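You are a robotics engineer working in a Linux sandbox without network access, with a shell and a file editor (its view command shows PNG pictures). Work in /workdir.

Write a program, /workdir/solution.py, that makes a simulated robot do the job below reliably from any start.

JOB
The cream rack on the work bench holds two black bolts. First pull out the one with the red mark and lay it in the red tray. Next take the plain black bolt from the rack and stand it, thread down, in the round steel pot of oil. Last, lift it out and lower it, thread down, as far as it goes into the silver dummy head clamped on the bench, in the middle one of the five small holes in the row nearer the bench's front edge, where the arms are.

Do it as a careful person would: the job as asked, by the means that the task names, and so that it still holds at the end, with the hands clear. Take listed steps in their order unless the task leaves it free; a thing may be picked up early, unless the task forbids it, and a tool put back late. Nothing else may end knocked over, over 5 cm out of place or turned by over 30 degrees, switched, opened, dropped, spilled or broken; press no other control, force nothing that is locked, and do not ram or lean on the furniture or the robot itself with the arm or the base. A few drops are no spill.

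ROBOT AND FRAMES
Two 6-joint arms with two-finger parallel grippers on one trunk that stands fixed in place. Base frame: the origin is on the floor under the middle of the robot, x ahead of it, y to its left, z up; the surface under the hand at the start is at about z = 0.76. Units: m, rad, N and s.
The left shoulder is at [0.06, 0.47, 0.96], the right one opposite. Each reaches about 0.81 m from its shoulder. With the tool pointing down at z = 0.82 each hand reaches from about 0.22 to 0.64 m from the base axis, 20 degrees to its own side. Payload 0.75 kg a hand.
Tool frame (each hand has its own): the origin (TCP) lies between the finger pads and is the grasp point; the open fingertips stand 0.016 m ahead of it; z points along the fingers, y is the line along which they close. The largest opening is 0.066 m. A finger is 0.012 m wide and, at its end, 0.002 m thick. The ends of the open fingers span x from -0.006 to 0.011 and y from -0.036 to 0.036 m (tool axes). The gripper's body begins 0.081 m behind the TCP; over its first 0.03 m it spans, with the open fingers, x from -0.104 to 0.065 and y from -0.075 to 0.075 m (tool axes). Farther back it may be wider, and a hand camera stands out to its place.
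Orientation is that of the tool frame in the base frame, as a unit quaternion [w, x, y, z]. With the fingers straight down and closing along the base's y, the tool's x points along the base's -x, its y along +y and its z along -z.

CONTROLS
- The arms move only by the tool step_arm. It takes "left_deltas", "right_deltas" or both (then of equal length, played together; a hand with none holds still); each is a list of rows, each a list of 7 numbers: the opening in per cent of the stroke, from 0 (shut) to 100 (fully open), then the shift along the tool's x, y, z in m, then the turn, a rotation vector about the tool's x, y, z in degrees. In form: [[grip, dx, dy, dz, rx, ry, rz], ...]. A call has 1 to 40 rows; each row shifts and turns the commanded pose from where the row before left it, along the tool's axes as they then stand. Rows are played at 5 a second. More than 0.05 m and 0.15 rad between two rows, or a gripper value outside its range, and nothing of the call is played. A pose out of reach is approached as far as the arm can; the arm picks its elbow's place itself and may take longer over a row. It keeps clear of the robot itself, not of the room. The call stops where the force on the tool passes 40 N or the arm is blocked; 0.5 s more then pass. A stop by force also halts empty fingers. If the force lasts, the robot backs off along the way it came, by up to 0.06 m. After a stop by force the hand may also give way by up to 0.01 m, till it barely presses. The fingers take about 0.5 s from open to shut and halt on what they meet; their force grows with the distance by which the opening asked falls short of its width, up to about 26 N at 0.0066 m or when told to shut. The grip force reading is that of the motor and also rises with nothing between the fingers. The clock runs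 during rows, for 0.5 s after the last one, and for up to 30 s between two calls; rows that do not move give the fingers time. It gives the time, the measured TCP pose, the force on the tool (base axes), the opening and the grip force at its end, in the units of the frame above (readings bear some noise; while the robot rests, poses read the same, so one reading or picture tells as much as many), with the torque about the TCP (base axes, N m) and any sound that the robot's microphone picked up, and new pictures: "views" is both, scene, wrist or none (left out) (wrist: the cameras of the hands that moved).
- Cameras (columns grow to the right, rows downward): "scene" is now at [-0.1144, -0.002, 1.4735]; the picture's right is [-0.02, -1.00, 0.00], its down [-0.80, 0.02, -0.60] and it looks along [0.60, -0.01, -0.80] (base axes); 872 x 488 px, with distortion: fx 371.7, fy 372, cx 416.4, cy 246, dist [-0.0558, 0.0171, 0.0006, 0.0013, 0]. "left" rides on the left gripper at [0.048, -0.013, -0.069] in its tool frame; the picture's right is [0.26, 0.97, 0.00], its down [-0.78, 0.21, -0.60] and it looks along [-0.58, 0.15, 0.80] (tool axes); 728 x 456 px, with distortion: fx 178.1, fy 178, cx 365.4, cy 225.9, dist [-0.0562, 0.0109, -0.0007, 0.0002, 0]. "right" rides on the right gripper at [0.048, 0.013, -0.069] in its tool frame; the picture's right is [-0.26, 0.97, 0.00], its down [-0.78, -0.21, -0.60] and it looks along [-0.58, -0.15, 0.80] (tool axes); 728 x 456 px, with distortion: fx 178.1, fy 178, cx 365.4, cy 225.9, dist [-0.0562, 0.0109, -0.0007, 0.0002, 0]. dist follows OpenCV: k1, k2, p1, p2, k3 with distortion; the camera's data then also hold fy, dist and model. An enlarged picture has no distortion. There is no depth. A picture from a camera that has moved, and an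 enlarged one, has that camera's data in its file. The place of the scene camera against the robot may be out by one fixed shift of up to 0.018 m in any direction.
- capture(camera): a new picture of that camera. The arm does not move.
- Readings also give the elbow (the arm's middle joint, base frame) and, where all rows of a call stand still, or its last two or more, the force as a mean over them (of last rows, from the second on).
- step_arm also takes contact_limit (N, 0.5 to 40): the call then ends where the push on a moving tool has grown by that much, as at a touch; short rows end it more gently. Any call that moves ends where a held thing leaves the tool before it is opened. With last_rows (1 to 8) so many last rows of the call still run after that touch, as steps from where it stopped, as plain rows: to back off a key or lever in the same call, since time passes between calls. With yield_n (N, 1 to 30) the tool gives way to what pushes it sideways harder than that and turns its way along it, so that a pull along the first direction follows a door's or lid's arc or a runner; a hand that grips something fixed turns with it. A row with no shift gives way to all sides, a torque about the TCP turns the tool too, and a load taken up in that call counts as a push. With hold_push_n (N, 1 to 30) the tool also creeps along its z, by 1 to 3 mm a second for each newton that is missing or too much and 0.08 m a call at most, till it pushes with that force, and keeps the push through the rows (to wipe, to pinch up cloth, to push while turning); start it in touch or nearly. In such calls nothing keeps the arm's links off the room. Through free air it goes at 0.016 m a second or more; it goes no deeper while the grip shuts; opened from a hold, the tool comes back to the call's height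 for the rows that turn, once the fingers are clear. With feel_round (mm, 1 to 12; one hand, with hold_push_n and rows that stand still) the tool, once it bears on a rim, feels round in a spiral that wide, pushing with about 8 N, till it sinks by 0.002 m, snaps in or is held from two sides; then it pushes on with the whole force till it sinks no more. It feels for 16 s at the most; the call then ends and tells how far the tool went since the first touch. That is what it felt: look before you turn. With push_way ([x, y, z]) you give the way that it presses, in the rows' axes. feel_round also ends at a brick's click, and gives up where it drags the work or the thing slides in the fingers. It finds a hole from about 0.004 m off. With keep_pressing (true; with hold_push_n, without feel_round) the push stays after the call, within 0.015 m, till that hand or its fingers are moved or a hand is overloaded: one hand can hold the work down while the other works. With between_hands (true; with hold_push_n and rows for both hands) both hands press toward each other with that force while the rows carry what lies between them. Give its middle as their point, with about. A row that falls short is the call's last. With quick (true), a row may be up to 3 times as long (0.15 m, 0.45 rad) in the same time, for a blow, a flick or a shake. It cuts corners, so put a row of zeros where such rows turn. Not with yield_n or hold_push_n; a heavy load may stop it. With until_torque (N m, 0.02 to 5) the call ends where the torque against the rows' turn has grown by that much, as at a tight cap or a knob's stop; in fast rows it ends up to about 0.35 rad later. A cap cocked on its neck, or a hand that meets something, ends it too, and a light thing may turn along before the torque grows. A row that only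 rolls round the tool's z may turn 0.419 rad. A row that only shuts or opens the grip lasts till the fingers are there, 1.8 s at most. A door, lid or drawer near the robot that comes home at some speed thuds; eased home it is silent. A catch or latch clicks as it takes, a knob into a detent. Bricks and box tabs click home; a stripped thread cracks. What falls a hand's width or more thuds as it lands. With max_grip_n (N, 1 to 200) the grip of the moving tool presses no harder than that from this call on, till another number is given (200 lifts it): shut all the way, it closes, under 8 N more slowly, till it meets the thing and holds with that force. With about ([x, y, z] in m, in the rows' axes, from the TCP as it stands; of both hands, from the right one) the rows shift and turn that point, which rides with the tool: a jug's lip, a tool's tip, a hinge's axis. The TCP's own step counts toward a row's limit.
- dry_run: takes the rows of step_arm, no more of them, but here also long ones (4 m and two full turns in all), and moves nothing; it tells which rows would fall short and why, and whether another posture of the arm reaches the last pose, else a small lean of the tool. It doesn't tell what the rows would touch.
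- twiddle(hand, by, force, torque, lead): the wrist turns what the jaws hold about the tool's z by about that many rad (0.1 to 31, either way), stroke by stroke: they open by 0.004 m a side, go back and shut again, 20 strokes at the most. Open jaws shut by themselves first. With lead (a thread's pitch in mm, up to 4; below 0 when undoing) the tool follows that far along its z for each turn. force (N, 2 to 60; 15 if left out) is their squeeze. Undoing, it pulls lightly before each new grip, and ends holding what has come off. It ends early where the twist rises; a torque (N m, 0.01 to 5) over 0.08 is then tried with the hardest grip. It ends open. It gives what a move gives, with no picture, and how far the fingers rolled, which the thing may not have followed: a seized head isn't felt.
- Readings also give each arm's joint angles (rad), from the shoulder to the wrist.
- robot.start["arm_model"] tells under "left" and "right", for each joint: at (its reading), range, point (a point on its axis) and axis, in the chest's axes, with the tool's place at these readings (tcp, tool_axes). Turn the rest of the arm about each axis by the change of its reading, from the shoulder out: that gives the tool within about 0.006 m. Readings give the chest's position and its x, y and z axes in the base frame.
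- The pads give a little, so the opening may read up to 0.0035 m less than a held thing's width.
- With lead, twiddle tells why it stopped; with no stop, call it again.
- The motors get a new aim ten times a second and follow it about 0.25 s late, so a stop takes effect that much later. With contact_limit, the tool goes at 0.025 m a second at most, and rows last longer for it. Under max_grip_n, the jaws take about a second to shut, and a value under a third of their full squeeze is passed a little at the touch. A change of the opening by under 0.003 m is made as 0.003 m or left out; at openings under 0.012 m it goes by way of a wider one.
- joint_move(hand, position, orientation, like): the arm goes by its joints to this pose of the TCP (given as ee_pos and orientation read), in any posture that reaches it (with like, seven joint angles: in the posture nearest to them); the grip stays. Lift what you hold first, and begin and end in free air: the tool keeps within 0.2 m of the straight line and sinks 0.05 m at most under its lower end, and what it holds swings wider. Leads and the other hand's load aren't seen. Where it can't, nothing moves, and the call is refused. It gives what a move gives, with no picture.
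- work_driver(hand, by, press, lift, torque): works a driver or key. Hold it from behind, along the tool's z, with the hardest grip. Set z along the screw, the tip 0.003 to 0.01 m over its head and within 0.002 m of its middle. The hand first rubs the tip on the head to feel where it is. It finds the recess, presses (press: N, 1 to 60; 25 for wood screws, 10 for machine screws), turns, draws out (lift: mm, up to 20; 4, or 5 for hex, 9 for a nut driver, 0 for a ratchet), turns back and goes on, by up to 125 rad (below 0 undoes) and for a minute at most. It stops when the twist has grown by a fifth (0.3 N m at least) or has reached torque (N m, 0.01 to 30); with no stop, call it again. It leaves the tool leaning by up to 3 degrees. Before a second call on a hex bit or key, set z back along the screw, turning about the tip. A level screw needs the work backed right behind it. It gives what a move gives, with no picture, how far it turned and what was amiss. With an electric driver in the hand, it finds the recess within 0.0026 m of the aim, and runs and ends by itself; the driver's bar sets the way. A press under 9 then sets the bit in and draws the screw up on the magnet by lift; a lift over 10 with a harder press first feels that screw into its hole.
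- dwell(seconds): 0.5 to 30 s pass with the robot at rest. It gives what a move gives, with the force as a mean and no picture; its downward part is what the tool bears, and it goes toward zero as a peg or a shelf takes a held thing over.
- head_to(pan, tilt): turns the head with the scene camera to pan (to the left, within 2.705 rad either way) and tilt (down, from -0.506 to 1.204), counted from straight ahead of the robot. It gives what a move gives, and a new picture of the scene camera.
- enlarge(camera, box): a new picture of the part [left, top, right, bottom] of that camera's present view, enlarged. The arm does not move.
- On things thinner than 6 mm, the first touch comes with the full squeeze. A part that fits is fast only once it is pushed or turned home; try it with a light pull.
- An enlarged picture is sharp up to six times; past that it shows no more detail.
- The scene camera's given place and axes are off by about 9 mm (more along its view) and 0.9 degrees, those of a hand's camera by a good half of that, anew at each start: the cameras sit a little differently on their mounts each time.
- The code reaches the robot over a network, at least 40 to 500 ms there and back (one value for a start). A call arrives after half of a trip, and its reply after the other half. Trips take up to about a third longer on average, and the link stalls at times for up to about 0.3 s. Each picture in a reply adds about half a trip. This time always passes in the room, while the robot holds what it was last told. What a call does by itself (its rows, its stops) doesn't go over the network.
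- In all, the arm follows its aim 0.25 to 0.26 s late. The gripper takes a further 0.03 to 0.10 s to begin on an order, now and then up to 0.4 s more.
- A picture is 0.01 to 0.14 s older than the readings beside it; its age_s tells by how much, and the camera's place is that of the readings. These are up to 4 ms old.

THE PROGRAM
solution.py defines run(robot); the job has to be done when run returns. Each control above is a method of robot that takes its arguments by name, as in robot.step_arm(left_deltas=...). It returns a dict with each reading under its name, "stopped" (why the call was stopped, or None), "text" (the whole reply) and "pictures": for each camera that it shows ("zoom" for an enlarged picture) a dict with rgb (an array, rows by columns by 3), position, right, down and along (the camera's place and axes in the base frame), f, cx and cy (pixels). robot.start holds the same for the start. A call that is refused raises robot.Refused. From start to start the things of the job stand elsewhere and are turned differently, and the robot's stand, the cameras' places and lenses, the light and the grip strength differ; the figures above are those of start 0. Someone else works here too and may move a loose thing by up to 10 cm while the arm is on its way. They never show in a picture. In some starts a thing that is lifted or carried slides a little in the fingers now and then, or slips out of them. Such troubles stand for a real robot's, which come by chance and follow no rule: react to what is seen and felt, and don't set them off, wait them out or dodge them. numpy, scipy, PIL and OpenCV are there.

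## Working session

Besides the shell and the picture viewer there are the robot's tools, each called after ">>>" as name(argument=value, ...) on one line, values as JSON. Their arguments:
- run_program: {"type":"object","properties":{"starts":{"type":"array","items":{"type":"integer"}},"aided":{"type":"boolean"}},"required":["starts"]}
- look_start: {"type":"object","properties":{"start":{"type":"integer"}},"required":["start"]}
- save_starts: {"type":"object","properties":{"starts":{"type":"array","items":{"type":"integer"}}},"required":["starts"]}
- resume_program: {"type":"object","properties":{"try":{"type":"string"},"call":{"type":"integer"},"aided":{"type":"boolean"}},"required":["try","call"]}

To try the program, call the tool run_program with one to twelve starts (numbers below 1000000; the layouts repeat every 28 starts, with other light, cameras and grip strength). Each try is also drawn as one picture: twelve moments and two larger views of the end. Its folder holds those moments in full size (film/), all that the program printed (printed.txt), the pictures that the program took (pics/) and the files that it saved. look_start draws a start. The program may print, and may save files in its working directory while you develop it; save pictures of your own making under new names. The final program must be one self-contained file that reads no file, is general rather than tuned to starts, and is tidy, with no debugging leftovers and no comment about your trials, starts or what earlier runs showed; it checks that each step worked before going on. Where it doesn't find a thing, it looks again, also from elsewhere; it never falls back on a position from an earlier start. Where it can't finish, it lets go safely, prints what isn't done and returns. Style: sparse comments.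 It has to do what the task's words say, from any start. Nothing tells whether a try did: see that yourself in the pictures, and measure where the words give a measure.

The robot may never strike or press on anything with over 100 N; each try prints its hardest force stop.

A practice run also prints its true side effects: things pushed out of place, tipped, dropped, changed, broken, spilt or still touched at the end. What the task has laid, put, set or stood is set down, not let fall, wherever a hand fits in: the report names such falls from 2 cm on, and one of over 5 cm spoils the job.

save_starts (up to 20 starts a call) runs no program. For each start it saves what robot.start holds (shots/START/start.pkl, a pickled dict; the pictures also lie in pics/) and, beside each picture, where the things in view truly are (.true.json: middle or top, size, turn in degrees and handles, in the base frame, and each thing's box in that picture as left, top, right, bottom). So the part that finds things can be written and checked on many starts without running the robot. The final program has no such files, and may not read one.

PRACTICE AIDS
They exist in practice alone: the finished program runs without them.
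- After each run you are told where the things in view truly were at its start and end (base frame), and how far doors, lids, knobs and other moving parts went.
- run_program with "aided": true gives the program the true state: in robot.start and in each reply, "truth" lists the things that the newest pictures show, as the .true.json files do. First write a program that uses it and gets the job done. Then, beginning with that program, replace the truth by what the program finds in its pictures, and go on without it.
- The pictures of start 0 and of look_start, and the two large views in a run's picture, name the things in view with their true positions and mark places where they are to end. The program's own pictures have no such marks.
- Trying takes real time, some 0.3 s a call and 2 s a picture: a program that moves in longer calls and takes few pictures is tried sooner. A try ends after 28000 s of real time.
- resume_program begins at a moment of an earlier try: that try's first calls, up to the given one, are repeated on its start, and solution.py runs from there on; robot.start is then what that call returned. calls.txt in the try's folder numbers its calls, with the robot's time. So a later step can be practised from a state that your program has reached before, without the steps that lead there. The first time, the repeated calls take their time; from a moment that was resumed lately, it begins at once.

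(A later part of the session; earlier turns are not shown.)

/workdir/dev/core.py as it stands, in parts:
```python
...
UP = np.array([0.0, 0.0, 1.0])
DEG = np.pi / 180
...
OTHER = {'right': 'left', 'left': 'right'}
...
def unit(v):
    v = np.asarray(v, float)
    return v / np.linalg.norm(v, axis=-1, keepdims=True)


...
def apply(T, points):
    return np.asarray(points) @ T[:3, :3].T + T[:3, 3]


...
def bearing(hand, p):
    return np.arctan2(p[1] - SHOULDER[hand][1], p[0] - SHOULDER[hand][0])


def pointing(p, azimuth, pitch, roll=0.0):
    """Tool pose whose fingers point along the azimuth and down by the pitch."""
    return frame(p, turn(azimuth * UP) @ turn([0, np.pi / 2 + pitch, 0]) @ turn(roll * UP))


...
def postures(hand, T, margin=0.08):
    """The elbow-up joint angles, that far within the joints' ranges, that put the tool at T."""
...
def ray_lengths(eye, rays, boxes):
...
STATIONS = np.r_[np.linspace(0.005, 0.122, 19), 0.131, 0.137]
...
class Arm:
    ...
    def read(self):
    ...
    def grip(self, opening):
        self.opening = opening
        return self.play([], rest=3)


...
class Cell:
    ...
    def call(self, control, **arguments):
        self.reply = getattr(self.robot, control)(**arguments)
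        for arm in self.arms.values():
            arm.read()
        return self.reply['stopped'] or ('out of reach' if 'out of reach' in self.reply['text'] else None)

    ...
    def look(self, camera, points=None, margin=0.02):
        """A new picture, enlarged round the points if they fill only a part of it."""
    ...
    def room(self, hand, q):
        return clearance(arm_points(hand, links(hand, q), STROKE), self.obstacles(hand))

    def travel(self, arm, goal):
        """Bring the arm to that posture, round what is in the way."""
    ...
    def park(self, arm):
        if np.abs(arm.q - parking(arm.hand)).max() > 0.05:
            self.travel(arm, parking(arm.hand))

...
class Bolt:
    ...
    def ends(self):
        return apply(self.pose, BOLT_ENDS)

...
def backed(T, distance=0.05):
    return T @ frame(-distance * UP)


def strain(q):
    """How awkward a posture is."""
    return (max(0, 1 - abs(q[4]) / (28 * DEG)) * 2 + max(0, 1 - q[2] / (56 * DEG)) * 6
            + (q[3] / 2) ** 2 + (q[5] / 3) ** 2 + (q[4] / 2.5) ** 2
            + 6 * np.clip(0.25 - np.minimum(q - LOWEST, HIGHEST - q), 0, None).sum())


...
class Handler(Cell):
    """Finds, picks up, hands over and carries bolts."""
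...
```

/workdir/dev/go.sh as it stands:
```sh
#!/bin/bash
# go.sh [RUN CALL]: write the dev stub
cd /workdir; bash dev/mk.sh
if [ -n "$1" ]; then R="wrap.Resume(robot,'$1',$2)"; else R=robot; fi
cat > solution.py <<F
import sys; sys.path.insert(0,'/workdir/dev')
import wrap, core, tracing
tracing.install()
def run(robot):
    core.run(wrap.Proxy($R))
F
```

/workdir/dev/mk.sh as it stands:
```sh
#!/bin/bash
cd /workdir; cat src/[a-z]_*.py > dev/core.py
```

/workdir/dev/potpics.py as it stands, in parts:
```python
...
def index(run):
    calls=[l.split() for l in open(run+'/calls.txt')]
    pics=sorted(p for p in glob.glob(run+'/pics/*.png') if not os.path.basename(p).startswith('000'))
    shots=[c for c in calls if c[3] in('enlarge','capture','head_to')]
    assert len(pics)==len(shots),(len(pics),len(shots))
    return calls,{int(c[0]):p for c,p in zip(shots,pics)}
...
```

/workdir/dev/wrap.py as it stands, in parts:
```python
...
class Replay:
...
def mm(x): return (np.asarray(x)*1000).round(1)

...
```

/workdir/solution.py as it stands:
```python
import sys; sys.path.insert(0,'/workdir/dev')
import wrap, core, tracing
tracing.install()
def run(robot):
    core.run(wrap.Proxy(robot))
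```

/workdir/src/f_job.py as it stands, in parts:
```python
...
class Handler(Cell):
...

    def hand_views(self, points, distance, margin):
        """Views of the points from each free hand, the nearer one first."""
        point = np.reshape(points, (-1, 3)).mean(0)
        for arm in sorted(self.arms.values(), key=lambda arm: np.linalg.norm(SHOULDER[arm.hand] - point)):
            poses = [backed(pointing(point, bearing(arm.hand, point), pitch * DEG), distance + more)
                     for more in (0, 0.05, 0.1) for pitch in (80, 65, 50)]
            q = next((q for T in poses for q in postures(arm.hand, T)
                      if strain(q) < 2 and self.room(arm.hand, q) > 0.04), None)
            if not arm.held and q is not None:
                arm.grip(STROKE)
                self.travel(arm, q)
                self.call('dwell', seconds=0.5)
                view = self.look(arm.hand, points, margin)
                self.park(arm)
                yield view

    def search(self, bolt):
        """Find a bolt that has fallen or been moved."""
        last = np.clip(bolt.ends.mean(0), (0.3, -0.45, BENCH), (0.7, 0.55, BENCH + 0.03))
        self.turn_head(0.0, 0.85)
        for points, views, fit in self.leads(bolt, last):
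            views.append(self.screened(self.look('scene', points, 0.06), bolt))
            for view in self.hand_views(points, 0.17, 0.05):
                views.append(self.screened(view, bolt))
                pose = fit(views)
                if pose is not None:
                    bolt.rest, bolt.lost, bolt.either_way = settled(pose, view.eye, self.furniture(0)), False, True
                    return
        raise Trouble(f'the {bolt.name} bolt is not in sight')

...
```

```bash
cd /workdir && grep -n "class View" -A135 src/*.py | sed 's/^src\/[a-z_]*\.py[-:][0-9]*[-:]//' ; cat src/e_plan.py | head -150
```

```text
class View:
    """A picture with its camera's pose: x to the right, y down, z along the view."""

    def __init__(self, camera, picture):
        self.camera = camera
        self.rgb = np.asarray(picture['rgb'])
        self.grey = self.rgb.mean(2).astype(np.float32)
        self.f = np.array([picture['f'], picture.get('fy', picture['f'])], float)
        self.centre = np.array([picture['cx'], picture['cy']], float)
        self.dist = np.array(picture.get('dist', np.zeros(5)), float)
        U, _, V = np.linalg.svd(np.column_stack([picture['right'], picture['down'], picture['along']]))
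        self.reading = frame(picture['position'], U @ V)
        self.pose = self.reading
        self.arms = []
        self.screen([], [])

    @property
    def eye(self):
        return self.pose[:3, 3]

    def project(self, points, pose=None):
        pose = self.pose if pose is None else pose
        d = (np.asarray(points) - pose[:3, 3]) @ pose[:3, :3]
        depth = np.maximum(d[..., 2], 0.3 * np.hypot(d[..., 0], d[..., 1]) + 1e-6)
        x, y = d[..., 0] / depth, d[..., 1] / depth
        k1, k2, p1, p2, k3 = self.dist
        r2 = x * x + y * y
        k = 1 + r2 * (k1 + r2 * (k2 + r2 * k3))
        return np.stack([x * k + 2 * p1 * x * y + p2 * (r2 + 2 * x * x),
                         y * k + 2 * p2 * x * y + p1 * (r2 + 2 * y * y)], -1) * self.f + self.centre

    def rays(self, pixels):
        K = np.array([[self.f[0], 0, self.centre[0]], [0, self.f[1], self.centre[1]], [0, 0, 1]])
        xy = cv2.undistortPointsIter(np.array(pixels, float).reshape(-1, 1, 2), K, self.dist, None, None,
                                     (cv2.TERM_CRITERIA_COUNT, 30, 0)).reshape(-1, 2)
        return unit(np.c_[xy, np.ones(len(xy))]) @ self.pose[:3, :3].T

    def on_level(self, pixels, z):
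        rays = self.rays(pixels)
        return self.eye + rays * (z - self.eye[2]) / np.minimum(rays[:, 2:], -0.02)

    def scale(self, points):
        """Pixels per metre at the points."""
        return self.f[0] / np.maximum((np.asarray(points) - self.eye) @ self.pose[:3, 2], 0.02)

    def shows(self, points, border=0):
        uv = self.project(points)
        return ((uv >= border) & (uv <= np.array(self.grey.shape[::-1]) - 1 - border)).all(-1)

    def tones(self):
        """Logarithm of the colours, with the picture's usual grey as zero."""
        tones = np.log(blurred(self.rgb.astype(np.float32), 0.7) + 15)
        pale = (self.grey > np.percentile(self.grey, 40)) & (np.ptp(tones, axis=2) < 0.35)
        return tones - np.median(tones[pale] if pale.any() else tones[0], axis=0)

    def steel(self):
        """How well each pixel's colour suits a bolt, from 0 to 1: grey, or amber with oil."""
        return expit((0.25 - np.abs(self.tones @ np.float32([-0.75, 1, -0.25]))) / 0.04)

    def keep_changes(self, earlier):
        """Rule out bolts where an earlier view from the same place looks the same."""
        pixels = np.moveaxis(np.mgrid[:self.grey.shape[0], :self.grey.shape[1]][::-1], 0, -1)
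        before = pick(earlier.tones, earlier.project(self.on_level(pixels, BENCH)).reshape(pixels.shape))
        change = blurred(self.tones, 0.7 * self.f[0] / earlier.f[0]) - before
        change = np.abs(change - np.median(change, axis=(0, 1))).max(2)
        self.steel = self.steel * expit((change - 0.2) / 0.04)
        return self

    def screen(self, solid, dark):
        """Note what hides things: solid boxes what lies behind them, dark ones and the arms all along the ray."""
        rows, columns = np.mgrid[2:self.grey.shape[0] + 2:4, 2:self.grey.shape[1] + 2:4]
        rays = self.rays(np.stack([columns, rows], -1))
        free = np.where(ray_lengths(self.eye, rays, dark + self.arms) < 9, 0, ray_lengths(self.eye, rays, solid))
        self.free = np.pad(free.reshape(rows.shape), 1)
        return self

    def sees(self, points, pixels=None):
        pixels = self.project(points) if pixels is None else pixels
        cell = np.clip(pixels // 4 + 1, 0, np.array(self.free.shape[::-1]) - 1).astype(int)
        return np.linalg.norm(points - self.eye, axis=-1) < self.free[cell[..., 1], cell[..., 0]]

    def step(self, inside, outside, stations):
        """How much these pairs of pixels look like a bolt's edge, from 0 to 1: dark steel, or thread amber with oil."""
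        red, green, blue = np.moveaxis(pick(self.tones, outside) - pick(self.tones, inside), -1, 0)
        glint = np.where(stations > SHANK_LENGTH, -0.5, -0.2) * green
        step = np.maximum(np.maximum(red, green), blue)
        step = np.maximum(step, np.where(stations < THREAD_LENGTH, blue - red, glint))
        return np.maximum(step, 0) / (np.abs(step) + 0.4)


def ray_lengths(eye, rays, boxes):
    lengths = np.full(len(rays), 9.0)
    for T, half in boxes:
        start, way = (eye - T[:3, 3]) @ T[:3, :3], rays @ T[:3, :3] + 1e-9
        near, far = ((s * half * np.sign(way) - start) / way for s in (-1, 1))
        near = near.max(1)
        lengths = np.where((near > 0.025) & (near < far.min(1)), np.minimum(lengths, near), lengths)
    return lengths


def sample(image, pixels):
    return map_coordinates(image, [pixels[..., 1], pixels[..., 0]], order=1, cval=np.nan)


def pick(image, pixels):
    return cv2.remap(image, pixels.astype(np.float32), None, cv2.INTER_LINEAR, borderMode=cv2.BORDER_REPLICATE)


def blurred(image, sigma):
    return cv2.GaussianBlur(image, (0, 0), max(sigma, 0.5))


def brightening_edges(grey, pixels, normals, reach):
    """Along each normal, the offset of the sharpest step from dark to bright, and its height."""
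    offsets = np.arange(-reach - 1.5, reach + 1.51, 0.5)
    profile = np.nan_to_num(sample(grey, pixels[:, None] + offsets[:, None] * normals[:, None]), nan=-1e4)
    rise = profile[:, 4:] - profile[:, :-4]
    offsets = offsets[2:-2]
    peak = rise.argmax(1)
    height = rise.max(1)
    weight = np.clip(rise - 0.6 * height[:, None], 1e-9, None) * (np.abs(offsets - offsets[peak, None]) < 2.1)
    sound = (profile.min(1) >= 0) & (peak > 0) & (peak < len(offsets) - 1)
    return weight @ offsets / weight.sum(1), np.where(sound, height, 0)


def dark_spots(view):
    """Dark ellipses on a bright ground, as column, row and long diameter."""
    grey = blurred(view.grey, 0.6)
    ring = np.linspace(0, 2 * np.pi, 16, endpoint=False)
    spots = []
    for level in (45, 65, 90, 120, 150):
        for outline in cv2.findContours((grey < level).astype(np.uint8), cv2.RETR_LIST, cv2.CHAIN_APPROX_NONE)[0]:
            area = -cv2.contourArea(outline, True)
            if len(outline) < 5 or area <= 0:
# ---------------------------------------------------------------- planning

class Bolt:
    """A bolt's frame has its origin at the tip and its z towards the head."""

    def __init__(self, name, pose):
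        self.name, self.rest = name, pose
        self.holder = self.in_hand = None
        self.snug = self.lost = self.set_down = self.either_way = False

    @property
    def pose(self):
        return self.holder.tool @ self.in_hand if self.holder else self.rest

    @property
    def ends(self):
        return apply(self.pose, BOLT_ENDS)

    @property
    def lean(self):
        return np.arccos(min(self.pose[2, 2], 1))

    def shown_in(self, view):
        """How many of its stations nothing hides from that view."""
        return view.sees(apply(self.pose, np.outer(STATIONS, UP))).sum()

    def let_go(self):
        self.rest = self.pose
        self.holder.held = None
        self.holder = None

    def boxes(self):
        parts = [] if self.lost else [(0.007, 0), (0.009, SHANK_LENGTH - 0.01)]
        return [box(self.pose, (-r, -r, low), (r, r, BOLT_LENGTH)) for r, low in parts]


BOLT_POINTS = lattice((-0.005, -0.005, 0), (0.005, 0.005, BOLT_LENGTH), 0.024)
END_FOR_END = frame(BOLT_LENGTH * UP, turn([0, np.pi, 0]))
AZIMUTHS = np.array([frame(R=turn(angle * DEG * UP)) for angle in range(0, 360, 10)])
OPENING = 0.028
Goal = namedtuple('Goal', 'poses lift opening sight taste', defaults=(OPENING, None, lambda T: 0.0))
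Stance = namedtuple('Stance', 'cost hand in_hand tool q opening')


def lying(p, way):
    """The frame of a bolt that lies on a level surface at p, with its head that way."""
    return pointing(p + 0.0075 * UP, np.arctan2(way[1], way[0]), -2 * DEG) @ frame(-BOLT_LENGTH / 2 * UP)


def grip_of(height, slant, ahead):
    """The bolt's frame in that of a tool which holds it so high over its tip, slanting towards the tip."""
    return inverse(pointing(height * UP, 0, slant) @ frame(-ahead * UP))


def backed(T, distance=0.05):
    return T @ frame(-distance * UP)


def strain(q):
    """How awkward a posture is."""
    return (max(0, 1 - abs(q[4]) / (28 * DEG)) * 2 + max(0, 1 - q[2] / (56 * DEG)) * 6
            + (q[3] / 2) ** 2 + (q[5] / 3) ** 2 + (q[4] / 2.5) ** 2
            + 6 * np.clip(0.25 - np.minimum(q - LOWEST, HIGHEST - q), 0, None).sum())


def refit(tool, in_hand, pose):
    """The tool pose nearest to this one that has the bolt at the pose."""
    x = pose[:3, :3].T @ (tool @ in_hand)[:3, 0]
    return pose @ frame(R=turn(np.arctan2(x[1], x[0]) * UP)) @ inverse(in_hand)


def room_between(given, taken):
    """The room between two hands that face each other on one bolt with these grips."""
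    taker = apply(frame(R=turn(np.pi * UP)) @ inverse(taken), hand_points('left', 9))
    return clearance(taker, hand_boxes('right', inverse(given), 0.009))


def best_stance(hand, grips, goal, boxes, reserve=0.0):
    """The best way to have the fingers on a bolt at the goal, with room to back off and to lift, or None.

    Grips, and the goal's poses, come as pairs of a cost and a frame. The reserve, in rad, allows for a grip
    that turns out a little different.
    """
    found = []
    for (grip_cost, in_hand), (pose_cost, pose) in itertools.product(grips, goal.poses):
        tools = pose @ AZIMUTHS @ inverse(in_hand)
        for T in tools[tools[:, 2, 2] < 0.1]:
            found += [(grip_cost + pose_cost + goal.taste(T), strain(q), in_hand, T, q) for q in postures(hand, T)]
    best = None
    for cost, awkward, in_hand, T, q in sorted(found, key=lambda f: f[0] + f[1]):
        if best and cost + awkward > best.cost:
            break
        ends = T, backed(T), shifted(T, goal.lift / 2), shifted(T, goal.lift)
        way = [posture_near(hand, end, q, 0.08 + reserve) for end in ends]
        if any(w is None or w[4] * np.sign(q[4]) < 11 * DEG + reserve / 2 or np.abs(w - q).max() > 0.8 for w in way):
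            continue
        room = 0.02
        for w in way:
            if room > 0:
                points = arm_points(hand, links(hand, w), goal.opening)
                room = min(room, clearance(points, boxes))
        cost += max(map(strain, way)) + 3 * (1 - room / 0.02) ** 2
        if goal.sight is not None:
            eye, target = goal.sight
            cost += 4 * max(0, 1 - np.linalg.norm(np.cross(points - eye, unit(target - eye)), axis=1).min() / 0.04)
        if room > 0.015 * reserve and (best is None or cost < best.cost):
            best = Stance(cost, hand, in_hand, T, q, goal.opening)
    return best


def parking(hand):
    p = np.array([0.29, 0.42 * np.sign(SHOULDER[hand][1]), 1.1])
    return posture_near(hand, pointing(p, bearing(hand, p), 80 * DEG), np.zeros(6))


def route(arm, goal, boxes, margin):
    """Postures by way of which the arm, with what it holds, swings to the goal that clear of the boxes, or None."""
    hand, start = arm.hand, arm.q

    def survey(q):
        frames = arm.cell.cal.links(hand, q)
        points = arm_points(hand, frames, max(arm.width, arm.opening))
        if arm.held:
            points = np.vstack([points, apply(frames[2] @ arm.held.in_hand, BOLT_POINTS)])
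        return frames[2][:3, 3], clearance(points, boxes)

    ends = [survey(start), survey(goal)]

    def clear(q):
        p, room = survey(q)
        return room > min(margin, *(0.7 * min(r, 2 * r) - 0.001 + 10 * margin * np.linalg.norm(p - e) for e, r in ends))

    def length(a, b):
        return np.linalg.norm((a - b) * [0.7, 0.7, 0.5, 0.2, 0.25, 0.15])

    stops = [start, goal, parking(hand)]
    for q, rise, back in itertools.product((start, goal), (0.05, 0.12, 0.2), (0, 0.08)):
        stops.append(posture_near(hand, backed(shifted(forward(hand, q), rise * UP), back), q))
    random = np.random.default_rng(0)
    stops += [np.clip(q + random.normal(0, 0.4, 6), LOWEST + 0.1, HIGHEST - 0.1) for q in (start, goal) * 10]
    stops = stops[:2] + [q for q in stops[2:] if q is not None and clear(q)]

    @functools.cache
    def free(i, j):
        parts = np.linspace(0, 1, int(length(stops[i], stops[j]) / 0.02) + 3)[1:-1]
        return all(clear(stops[i] + k * (stops[j] - stops[i])) for k in random.permutation(parts))

    chains = [(0, *middle, 1) for n in range(4) for middle in itertools.permutations(range(2, len(stops)), n)
              if n < 3 or middle[1] == 2]
    for chain in sorted(chains, key=lambda c: sum(length(stops[i], stops[j]) + 0.03 for i, j in zip(c, c[1:]))):
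```

```bash
cd /workdir && cat dev/wrap.py | head -120; sed -n 1,80p runs/054_start4034/log.txt | cut -c1-220
```

```text
import sys, pickle, time, numpy as np
class Proxy:
    def __init__(s, robot):
        s._r=robot; s.start=robot.start; s.Refused=robot.Refused; s.n=0
        s.f=open('calls.pkl','wb'); pickle.dump(robot.start,s.f); s.last=robot.start
    def __getattr__(s,name):
        def call(**k):
            try: r=getattr(s._r,name)(**k)
            except s.Refused as e:
                pickle.dump((name,k,('refused',str(e))),s.f); s.f.flush(); log('REFUSED',name,e); raise
            s.n+=1; pickle.dump((name,k,r),s.f); s.f.flush(); s.last=r
            if r.get('stopped'): log('STOP #%d'%s.n,name,r['stopped'])
            return r
        return call
_log=None
def log(*a):
    global _log
    if _log is None: _log=open('log.txt','w',buffering=1)
    print(*a,file=_log)
np.set_printoptions(suppress=True,linewidth=200,precision=4)
def load(run):
    f=open(f'/workdir/runs/{run}/calls.pkl','rb'); out=[]
    try:
        while True: out.append(pickle.load(f))
    except EOFError: pass
    return out[0],out[1:]
class Replay:
    class Refused(Exception): pass
    def __init__(s,run):
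        s.start,s.calls=load(run); s.n=0
    def __getattr__(s,name):
        def call(**k):
            n,kk,r=s.calls[s.n]
            assert n==name,(s.n,n,name)
            if isinstance(r,tuple): s.calls.pop(s.n); raise s.Refused(r[1])
            s.n+=1; s.last=r
            return r
        return call

class Resume:
    """Replays the first n calls of a run, then goes on live."""
    def __init__(s,robot,run,n):
        s.rep=Replay(run); s.start=s.rep.start; s.Refused=s.rep.Refused=robot.Refused; s.robot=robot; s.upto=n
    def __getattr__(s,name):
        return getattr(s.rep if s.rep.n<s.upto else s.robot,name)
def deg(x): return (np.asarray(x)*180/np.pi).round(1)
def mm(x): return (np.asarray(x)*1000).round(1)

class Dropper(Proxy):
    """Dev only: opens the holding hand for a moment during a carry, as a slip would."""
    part=None
    def step_arm(s,**k):
        key=next(x for x in k if x.endswith('_deltas')); rows=k[key]
        if s.part is not None:
            i=max(0,min(int(s.part*len(rows)),len(rows)-4)); s.part=None
            k=dict(k); k[key]=[[45 if i<=n<i+3 else 0,*r[1:]] for n,r in enumerate(rows)]
            log('DROP at call',s.n+1,key,i,len(rows))
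        return Proxy.__getattr__(s,'step_arm')(**k)
#3   travel right [ 12. -29. 111.  -0.  89.  -0.] [ 290. -420. 1099.]
#6   travel left [-12. -29. 110.   0.  89.  -0.] [ 290.  420. 1099.]
#12   travel right [43. 25. 60. -0. 90.  0.] [ 423. -131. 1035.]
#16   travel right [ 46.  11.  86.  -6.  69. -31.] [ 400. -154. 1025.]
#20   travel right [37. 34. 56. 15. 53. 16.] [ 545.  -53. 1029.]
#24   travel right [ 60.  17.  97. -72.  31.  79.] [ 422.  -26. 1007.]
#28   travel right [47. 18. 67.  2. 85. 44.] [ 392. -115. 1054.]
#32   travel right [ 31. -10. 134.  80.  13. -89.] [ 391. -221.  979.]
#36   travel right [ 42.  18.  78.   0.  54. -30.] [ 468. -104. 1024.]
#40   travel right [ 12. -29. 111.  -0.  89.   0.] [ 294. -429. 1100.]
#42   travel left [-40.  19.  70.   0.  86.   0.] [ 419.  169. 1032.]
#46   travel left [-43.   5.  94.   6.  67.  31.] [ 392.  178. 1016.]
#50   travel left [-35.  27.  67. -16.  48. -15.] [ 545.   80. 1036.]
#54   travel left [-59.  12. 105.  77.  31. -84.] [ 413.   64. 1002.]
#58   travel left [-71.  42.  44.  24.  69. -45.] [ 328. -111. 1010.]
#62   travel left [-44.  11.  77.  -2.  82. -44.] [ 377.  137. 1060.]
#66   travel left [-25. -14. 138. -78.  14.  88.] [400. 272. 985.]
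#70   travel left [-12. -29. 110.   0.  89.   0.] [ 299.  409. 1103.]
redness 0.04
redness 0.45
#72 bolts ['plain centre [ 504.  -227.6  837. ] tilt 0.0 [0. 0.]', 'red-marked centre [ 553.3 -272.3  837. ] tilt 0.0 [0. 0.]'] places [ 0.6384  0.0835  0.874  -0.0141  0.6036 -0.251   0.82   -0.0145]
#73 found tray [383.2  14.5] -22.2 [(68, [0.375, 0.022, 0.78], 158.0)]
#74 found pot [ 347.4 -200.5] 0.0 [(74, [0.343, -0.192, 0.79], 7.0)]
#74 == lay_in_tray t 116.9
#74 == pick_up t 116.9
#74 seize right cost 7.9 h 96.1 slant 35.0 az 40.0 [ 14.  26. 114. -62. -24.  45.]
#75   grip right 0.028 -> 0.0279
#77   travel right [ 11.  17. 122. -65. -25.  52.] [ 520. -299.  890.]
#80 measure True [18. 30.] red-marked centre [ 553.4 -271.8  836.3] tilt 1.0 [-1.  0.] truth(#80) [ 550. -262.  837.] tilt 0
#81    ease right [ 526.7 -294.1  885. ] miss [ 0.5 -0.2  1. ] [ 0.1 -0.3  0.3]  F [-12.  -4.   4.] 
#82    glide right [ 551.  -272.8  861.2] miss [-0.7  0.1 -0.2] [-0.1  0.1 -0.3]  F [-13.  -6.   4.] 
#83   grip right 0 -> 0.0087
#83 seized red-marked centre [ 553.1 -271.6  836.3] tilt 0.9 [-0.9 -0. ] grip h 95.7 slant 35.2 ahead 1.4 y -0.0
#84    glide right [ 551.7 -273.9  942.3] miss [ 0.3 -1.2 -0.6] [-0.2  0.  -0.4] tip miss [ 0.3 -1.6 -0.6] F [ 0.  2. -6.] 
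#87   travel right [ 68.  48.  62. -29.  65. -69.] [364.  23. 840.]
#91   travel right [ 12. -29. 111.   0.  89.  -0.] [ 294. -431. 1099.]
#93 found tray [383.2  16.4] -22.3 [(89, [0.375, 0.022, 0.78], 158.0)]
#95   travel right [ 68.  48.  62. -30.  65. -69.] [363.  25. 841.]
#99   grip left 0.066 -> 0.0659
#101   travel left [-54. -16. 121.   0.  35.  -0.] [ 289.  143. 1043.]
#105   travel left [-12. -29. 110.  -0.  89.   0.] [ 299.  408. 1102.]
#105 measure True [ 9. 20.] red-marked centre [389.9  12.  835.1] tilt 86.1 [-52.6  22.4] grip h 100.6 slant 33.2 ahead 3.3 y 1.2 truth(#103) [399.  16. 830.] tilt 83
#106    ease right [358.4  26.1 830.4] miss [-0.1 -0.4 -1.2] [-0.2 -0.3 -0.1] tip miss [-0.1 -0.5 -0.5] F [3. 6. 5.] 
#107    glide right [359.2  27.8 794.8] miss [0.6 1.3 3.3] [ 0.  -0.4  0.7] tip miss [1.1 2.4 3.9] F [3. 6. 6.] 
#108   grip right 0.018 -> 0.0179
#109    glide right [335.6  28.3 836.5] miss [0.6 0.2 0.8] [0.2 0.1 0.1]  F [10. 24. -5.] 
#110    glide right [336.4  27.6 877.5] miss [ 0.8 -0.7  0.9] [-0.  -0.2 -0.4]  F [-0. -3. -9.] 
#114   travel right [ 12. -29. 110.   0.  89.   0.] [ 294. -430. 1100.]
#116 found tray [383.1  16.3] -22.3 [(112, [0.375, 0.022, 0.78], 158.0)]
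#119 measure False [1.3 5.1] red-marked centre [383.1  16.3 771.5] tilt 88.0 [-53.   21.7] truth(#119) [396.  20. 789.] tilt 104
TROUBLE the red-marked bolt does not show where it was let go
#120 found tray [382.6  15.9] -22.2 [(112, [0.375, 0.022, 0.78], 158.0)]
#121 found pot [ 347.9 -198.9] 0.0 [(121, [0.343, -0.192, 0.79], 7.0)]
#123 measure True [11.1 15. ] plain centre [ 504.5 -226.3  837. ] tilt 0.8 [-0.7  0.2] truth(#123) [ 500. -218.  837.] tilt 0
#123 == search red-marked centre [383.1  16.3 771.5] tilt 88.0 [-53.   21.7]
  fit_fallen ['scene'] [19.8 32.9] [[469.0, -14.0, 803.0], [342.0, 40.0, 769.0]]
#127   grip left 0.066 -> 0.0659
#129   travel left [-53.  32.  64.   0.  74.  -0.] [386.  23. 958.]
#133   travel left [-12. -30. 111.   0.  89.  -0.] [ 297.  408. 1102.]
  fit_fallen ['scene', 'left'] [39.  67.8] [[467.0, -15.0, 805.0], [340.0, 40.0, 771.0]]
#133 searched red-marked centre [403.7  12.7 787.7] tilt 103.9 [-51.   22.1] truth(#131) [396.  20. 789.] tilt 104
#133 == lay_in_tray t 271.1
#133 == pick_up t 271.1
#133 seize left cost 11.6 h 73.0 slant 25.0 az -23.5 [-61.  41.  91.  57.  27.  95.]
#134   grip left 0.028 -> 0.0279
#136   travel left [-64.  33.  97.  58.  34.  98.] [372.  27. 832.]
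#139 measure True [15.9 38. ] red-marked centre [402.4  12.9 788.9] tilt 103.2 [-51.2  22.2] truth(#139) [396.  20. 789.] tilt 104
#140    ease left [377.6  22.1 827.9] miss [ 1.  -1.9  1.9] [-0.5 -0.2 -0.2]  F [-5.  9.  5.] 
#141    glide left [398.9  15.6 795.1] miss [-0.4  1.3  0.4] [-0.  -0.2 -0.1]  F [-6. 11.  6.] 
#142   grip left 0 -> 0.0089
#142 seized red-marked centre [402.5  13.  788.9] tilt 103.2 [-51.1  22.4] grip h 72.1 slant 25.1 ahead 6.3 y -0.0
#143    glide left [408.8   8.5 875.6] miss [ 0.5 -1.9  2.8] [-0.3 -0.3 -0.4] tip miss [ 0.2 -2.3  3.3] F [ 0. -0. -9.] 
#145   travel left [-56.  36.  82.   8.  44. 143.] [384.  15. 841.]
#146 found tray [382.5  14.4] -22.3 [(146, [0.375, 0.022, 0.78], 158.0)]
#149 measure True [14.5 23. ] red-marked centre [384.5  13.  833.9] tilt 84.1 [-52.7  21.6] grip h 73.8 slant 24.6 ahead 6.5 y 1.3 truth(#149) [378.  21. 835.] tilt 85
#150    ease left [381.9  18.7 827. ] miss [-1.8  2.3 -4.5] [0.3 0.7 0.2] tip miss [-1.8  2.7 -5.4] F [-1.  1.  3.] 
#151    ease left [381.6  16.3 829. ] miss [-2.  -0.  -2.5] [ 0.4  0.6 -0.1] tip miss [-2.2 -0.  -3.4] F [-3.  4.  4.] 
#152    glide left [384.1  15.3 792.8] miss [ 0.5 -1.1  1.3] [-0.1  0.2  0.2] tip miss [ 0.5 -0.9  1.1] F [ 2. -2.  4.] 
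#153   grip left 0.018 -> 0.0179
#154    glide left [370.4  31.8 836. ] miss [-2.7  1.6 -2. ] [ 0.5  0.4 -0.1]  F [  8. -11.  -7.] 
```

```bash
cd /workdir && ls runs/054_start4034/pics | grep png | sed -n 15,40p; cat dev/mp.py
```

```text
055_left.png
060_left.png
065_left.png
070_left.png
075_left.png
080_left.png
085_left.png
089_scene.png
090_zoom.png
091_zoom.png
092_zoom.png
100_zoom.png
101_zoom.png
111_zoom.png
112_zoom.png
116_scene.png
117_zoom.png
122_zoom.png
123_zoom.png
128_zoom.png
138_zoom.png
139_zoom.png
142_scene.png
143_zoom.png
145_zoom.png
146_zoom.png
import sys,glob
from PIL import Image, ImageDraw
run=sys.argv[1]; ns=sys.argv[2:]
cols=3; w,h=560,340
m=Image.new('RGB',(cols*w,-(-len(ns)//cols)*h))
for i,n in enumerate(ns):
    f=glob.glob(f'/workdir/runs/{run}/pics/{int(n):03d}_*.png')[0]
    im=Image.open(f).convert('RGB').resize((w,h),Image.LANCZOS)
    ImageDraw.Draw(im).text((4,4),f.split('/')[-1],fill=(255,255,0))
    m.paste(im,((i%cols)*w,(i//cols)*h))
m.save('/workdir/tmp/m.png')
```

```bash
cd /workdir && python3 dev/mp.py 054_start4034 111 112 117 122 123 128 138 139
```

```text
(no output)
```

View /workdir/tmp/m.png

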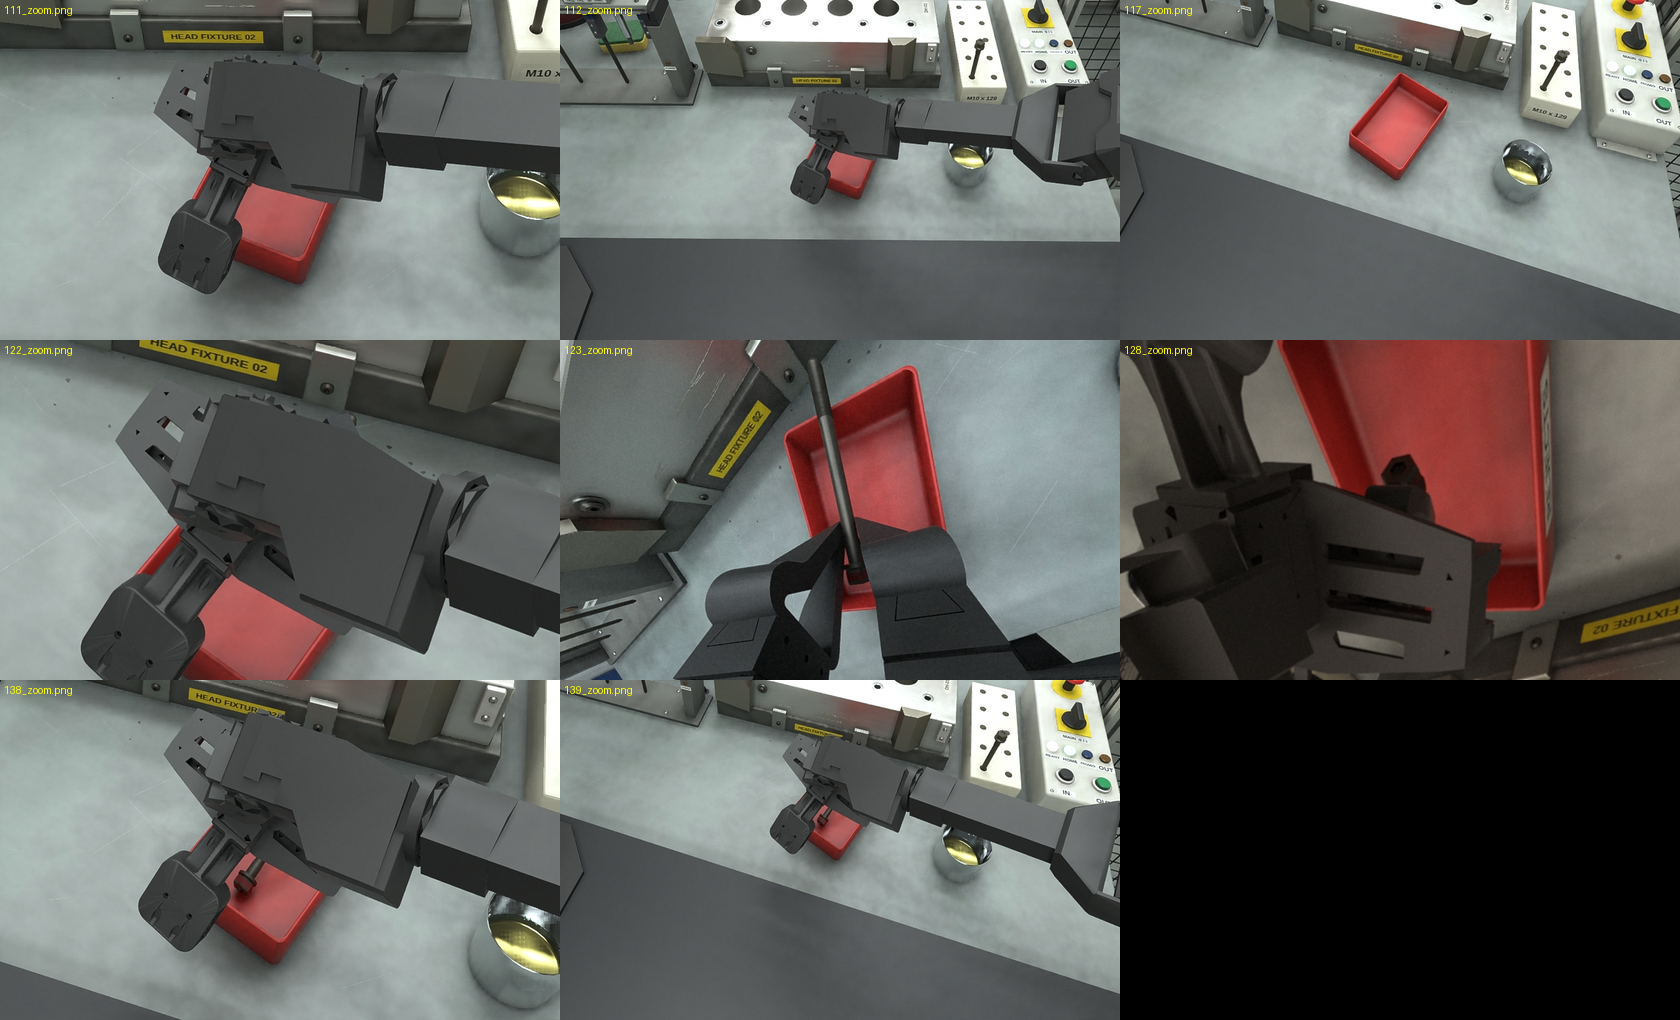

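```bash
cd /workdir && cat > tmp/t_h3.py <<'F'
import sys; sys.path.insert(0,'/workdir/dev')
import wrap, core, numpy as np
from core import *
from wrap import mm, deg
run=sys.argv[1]
rep=wrap.Replay(run)
def check(self,bolt,spread=Handler.HELD):
    arm=self.arms[OTHER[bolt.holder.hand]]
    point=bolt.ends.mean(0); pts=apply(bolt.pose,np.outer(STATIONS,UP))
    boxes=bolt.holder.boxes()
    print('ends',mm(bolt.ends))
    for sw in (0,-30,30,-60,60):
      for pitch in (80,65,50,35,20):
        for d in (0.16,0.21,0.26,0.31):
            T=backed(pointing(point,bearing(arm.hand,point)+sw*DEG,pitch*DEG),d)
            eye=(T@self.mount[arm.hand])[:3,3]
            vis=ray_lengths(eye,unit(pts-eye),boxes)>=9
            vis2=ray_lengths(eye,unit(pts-eye),boxes)>=np.linalg.norm(pts-eye,axis=1)
            qs=[(round(strain(q),1),round(self.room(arm.hand,q),3)) for q in postures(arm.hand,T) if strain(q)<4]
            if qs: print(sw,pitch,d,vis.sum(),vis2.sum(),''.join('#' if v else '.' for v in vis),qs)
    sys.exit()
Handler.check_hold=check
core.run(rep)
F
python3 tmp/t_h3.py 054_start4034 2>&1 | sed 's/np.float64//g' | awk 'NF<4 || $4>=6 || /ends/'
```

```text
ends [[451.  -11.  829.2]
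 [320.3  42.5 843.6]]
0 80 0.16 10 10 ##########........... [((0.3), (-0.004))]
0 80 0.21 11 11 ###########.......... [((0.5), (0.016))]
0 80 0.26 11 11 ###########.......... [((2.4), (0.04))]
0 65 0.21 6 6 ######............... [((0.2), (0.003))]
0 65 0.26 8 8 ########............. [((0.2), (0.03))]
0 65 0.31 8 8 ########............. [((0.3), (0.073))]
0 35 0.16 12 13 #########.........### [((1.2), (0.011))]
0 35 0.21 12 13 #########.........### [((1.6), (0.041))]
0 35 0.26 12 13 #########.........### [((1.8), (0.074))]
0 35 0.31 10 11 ..#######.........### [((0.9), (0.08))]
0 20 0.16 9 14 #########............ [((0.1), (0.019))]
0 20 0.21 10 14 #########...........# [((0.1), (0.023))]
0 20 0.26 10 14 #########...........# [((0.7), (-0.001))]
-30 80 0.16 12 12 ############......... [((0.4), (0.012))]
-30 80 0.21 12 12 ############......... [((1.1), (0.029))]
-30 65 0.16 11 11 ###########.......... [((0.3), (0.014)), ((3.2), (0.014))]
-30 65 0.21 11 11 ###########.......... [((0.3), (0.048)), ((3.3), (0.048))]
-30 65 0.26 12 12 ############......... [((0.4), (0.073)), ((3.4), (0.073))]
-30 65 0.31 12 12 ############......... [((0.4), (0.111)), ((3.5), (0.111))]
-30 50 0.16 12 12 ###########.........# [((0.4), (0.006)), ((1.9), (0.006))]
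-30 50 0.21 13 13 ############........# [((0.4), (0.056)), ((2.0), (0.056))]
-30 50 0.26 13 13 ############........# [((0.5), (0.097)), ((2.1), (0.097))]
-30 50 0.31 13 13 ############........# [((0.5), (0.097)), ((2.1), (0.097))]
-30 35 0.16 14 14 ###########.......### [((1.0), (0.021)), ((1.0), (0.021))]
-30 35 0.21 14 14 ###########.......### [((1.0), (0.063)), ((1.1), (0.063))]
-30 35 0.26 14 14 ###########.......### [((0.9), (0.061)), ((1.3), (0.061))]
-30 35 0.31 14 14 ###########.......### [((0.9), (0.061)), ((1.4), (0.061))]
-30 20 0.16 13 15 ###########........## [((1.7), (0.039)), ((0.6), (0.039))]
-30 20 0.21 14 15 ###########.......### [((1.6), (0.062)), ((0.8), (0.062))]
-30 20 0.26 14 15 ###########.......### [((1.5), (0.061)), ((0.9), (0.061))]
-30 20 0.31 14 15 ###########.......### [((1.4), (0.064)), ((1.1), (0.064))]
30 80 0.16 10 10 ##########........... [((0.4), (0.003))]
30 80 0.21 11 11 ###########.......... [((1.1), (0.024))]
30 20 0.16 21 21 ##################### [((1.7), (-0.013)), ((0.6), (-0.013))]
-60 80 0.16 12 13 ############......... [((2.1), (0.026))]
-60 65 0.16 12 12 ############......... [((0.6), (0.027)), ((2.5), (0.027))]
-60 65 0.21 12 13 ############......... [((0.6), (0.068)), ((2.6), (0.068))]
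-60 65 0.26 12 13 ############......... [((1.4), (0.114))]
-60 50 0.16 12 12 ############......... [((0.7), (0.035)), ((2.0), (0.035))]
-60 50 0.21 12 12 ############......... [((0.8), (0.071)), ((2.0), (0.071))]
-60 50 0.26 12 12 ############......... [((0.8), (0.065)), ((2.3), (0.065))]
-60 50 0.31 12 12 ############......... [((0.9), (0.053))]
-60 35 0.16 13 13 ############........# [((1.0), (0.006)), ((1.6), (0.006))]
-60 35 0.21 13 13 ############........# [((1.0), (-0.018)), ((1.7), (-0.018))]
-60 35 0.26 13 13 ############........# [((1.0), (-0.008)), ((2.0), (-0.008))]
-60 35 0.31 13 13 ############........# [((1.1), (-0.019)), ((2.9), (-0.019))]
-60 20 0.16 16 16 ############.....#### [((1.3), (-0.027)), ((1.4), (-0.027))]
-60 20 0.21 16 16 ############.....#### [((1.3), (-0.063)), ((1.6), (-0.063))]
-60 20 0.26 16 16 ############.....#### [((1.3), (-0.075)), ((2.3), (-0.075))]
-60 20 0.31 16 16 ############.....#### [((1.3), (-0.088))]
60 20 0.16 11 14 #########..........## [((1.3), (-0.009)), ((1.4), (-0.009))]
60 20 0.21 11 14 #########..........## [((1.3), (0.014)), ((1.6), (0.014))]
60 20 0.26 10 13 ########...........## [((1.3), (0.049)), ((2.3), (0.049))]
60 20 0.31 10 13 ########...........## [((1.3), (0.071))]
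```

```bash
cd /workdir && python3 - <<'F'
p='src/f_job.py'; s=open(p).read()
old=s[s.index('    def hand_views('):s.index('    def search(')]
new='''    def hand_views(self, points, distance, margin):
        """Views of the points from each free hand, the nearer one first, and past the other arm where that can be."""
        points = np.reshape(points, (-1, 3))
        point = points.mean(0)

        def hidden(T):
            eye = (T @ self.mount[arm.hand])[:3, 3]
            return (ray_lengths(eye, unit(points - eye), self.arms[OTHER[arm.hand]].boxes()) < 9).sum()

        for arm in sorted(self.arms.values(), key=lambda arm: np.linalg.norm(SHOULDER[arm.hand] - point)):
            poses = [backed(pointing(point, bearing(arm.hand, point) + swerve * DEG, pitch * DEG), distance + more)
                     for swerve, pitches in ((0, (80, 65, 50)), (-30, (65, 35)), (30, (65, 35)))
                     for more in (0, 0.05, 0.1) for pitch in pitches]
            q = next((q for T in sorted(poses, key=hidden) for q in postures(arm.hand, T)
                      if strain(q) < 2 and self.room(arm.hand, q) > 0.04), None)
            if not arm.held and q is not None:
                arm.grip(STROKE)
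                self.travel(arm, q)
                self.call('dwell', seconds=0.5)
                view = self.look(arm.hand, points, margin)
                self.park(arm)
                yield view

'''
s=s.replace(old,new); open(p,'w').write(s)
F
bash dev/go.sh; grep -n '.\{121,\}' src/*.py; grep -n "hand_views" src/*.py
```

```text
src/f_job.py:42:        return itertools.chain(self.scene_views(points), self.hand_views(points, 0.26, 0.03))
src/f_job.py:48:            yield from itertools.islice(self.hand_views(p, 0.24, 0.22), 1)
src/f_job.py:50:    def hand_views(self, points, distance, margin):
src/f_job.py:79:            for view in self.hand_views(points, 0.17, 0.05):
src/f_job.py:266:            views += [self.screened(view, bolt) for view in self.hand_views(bolt.ends, 0.26, 0.03)]
```

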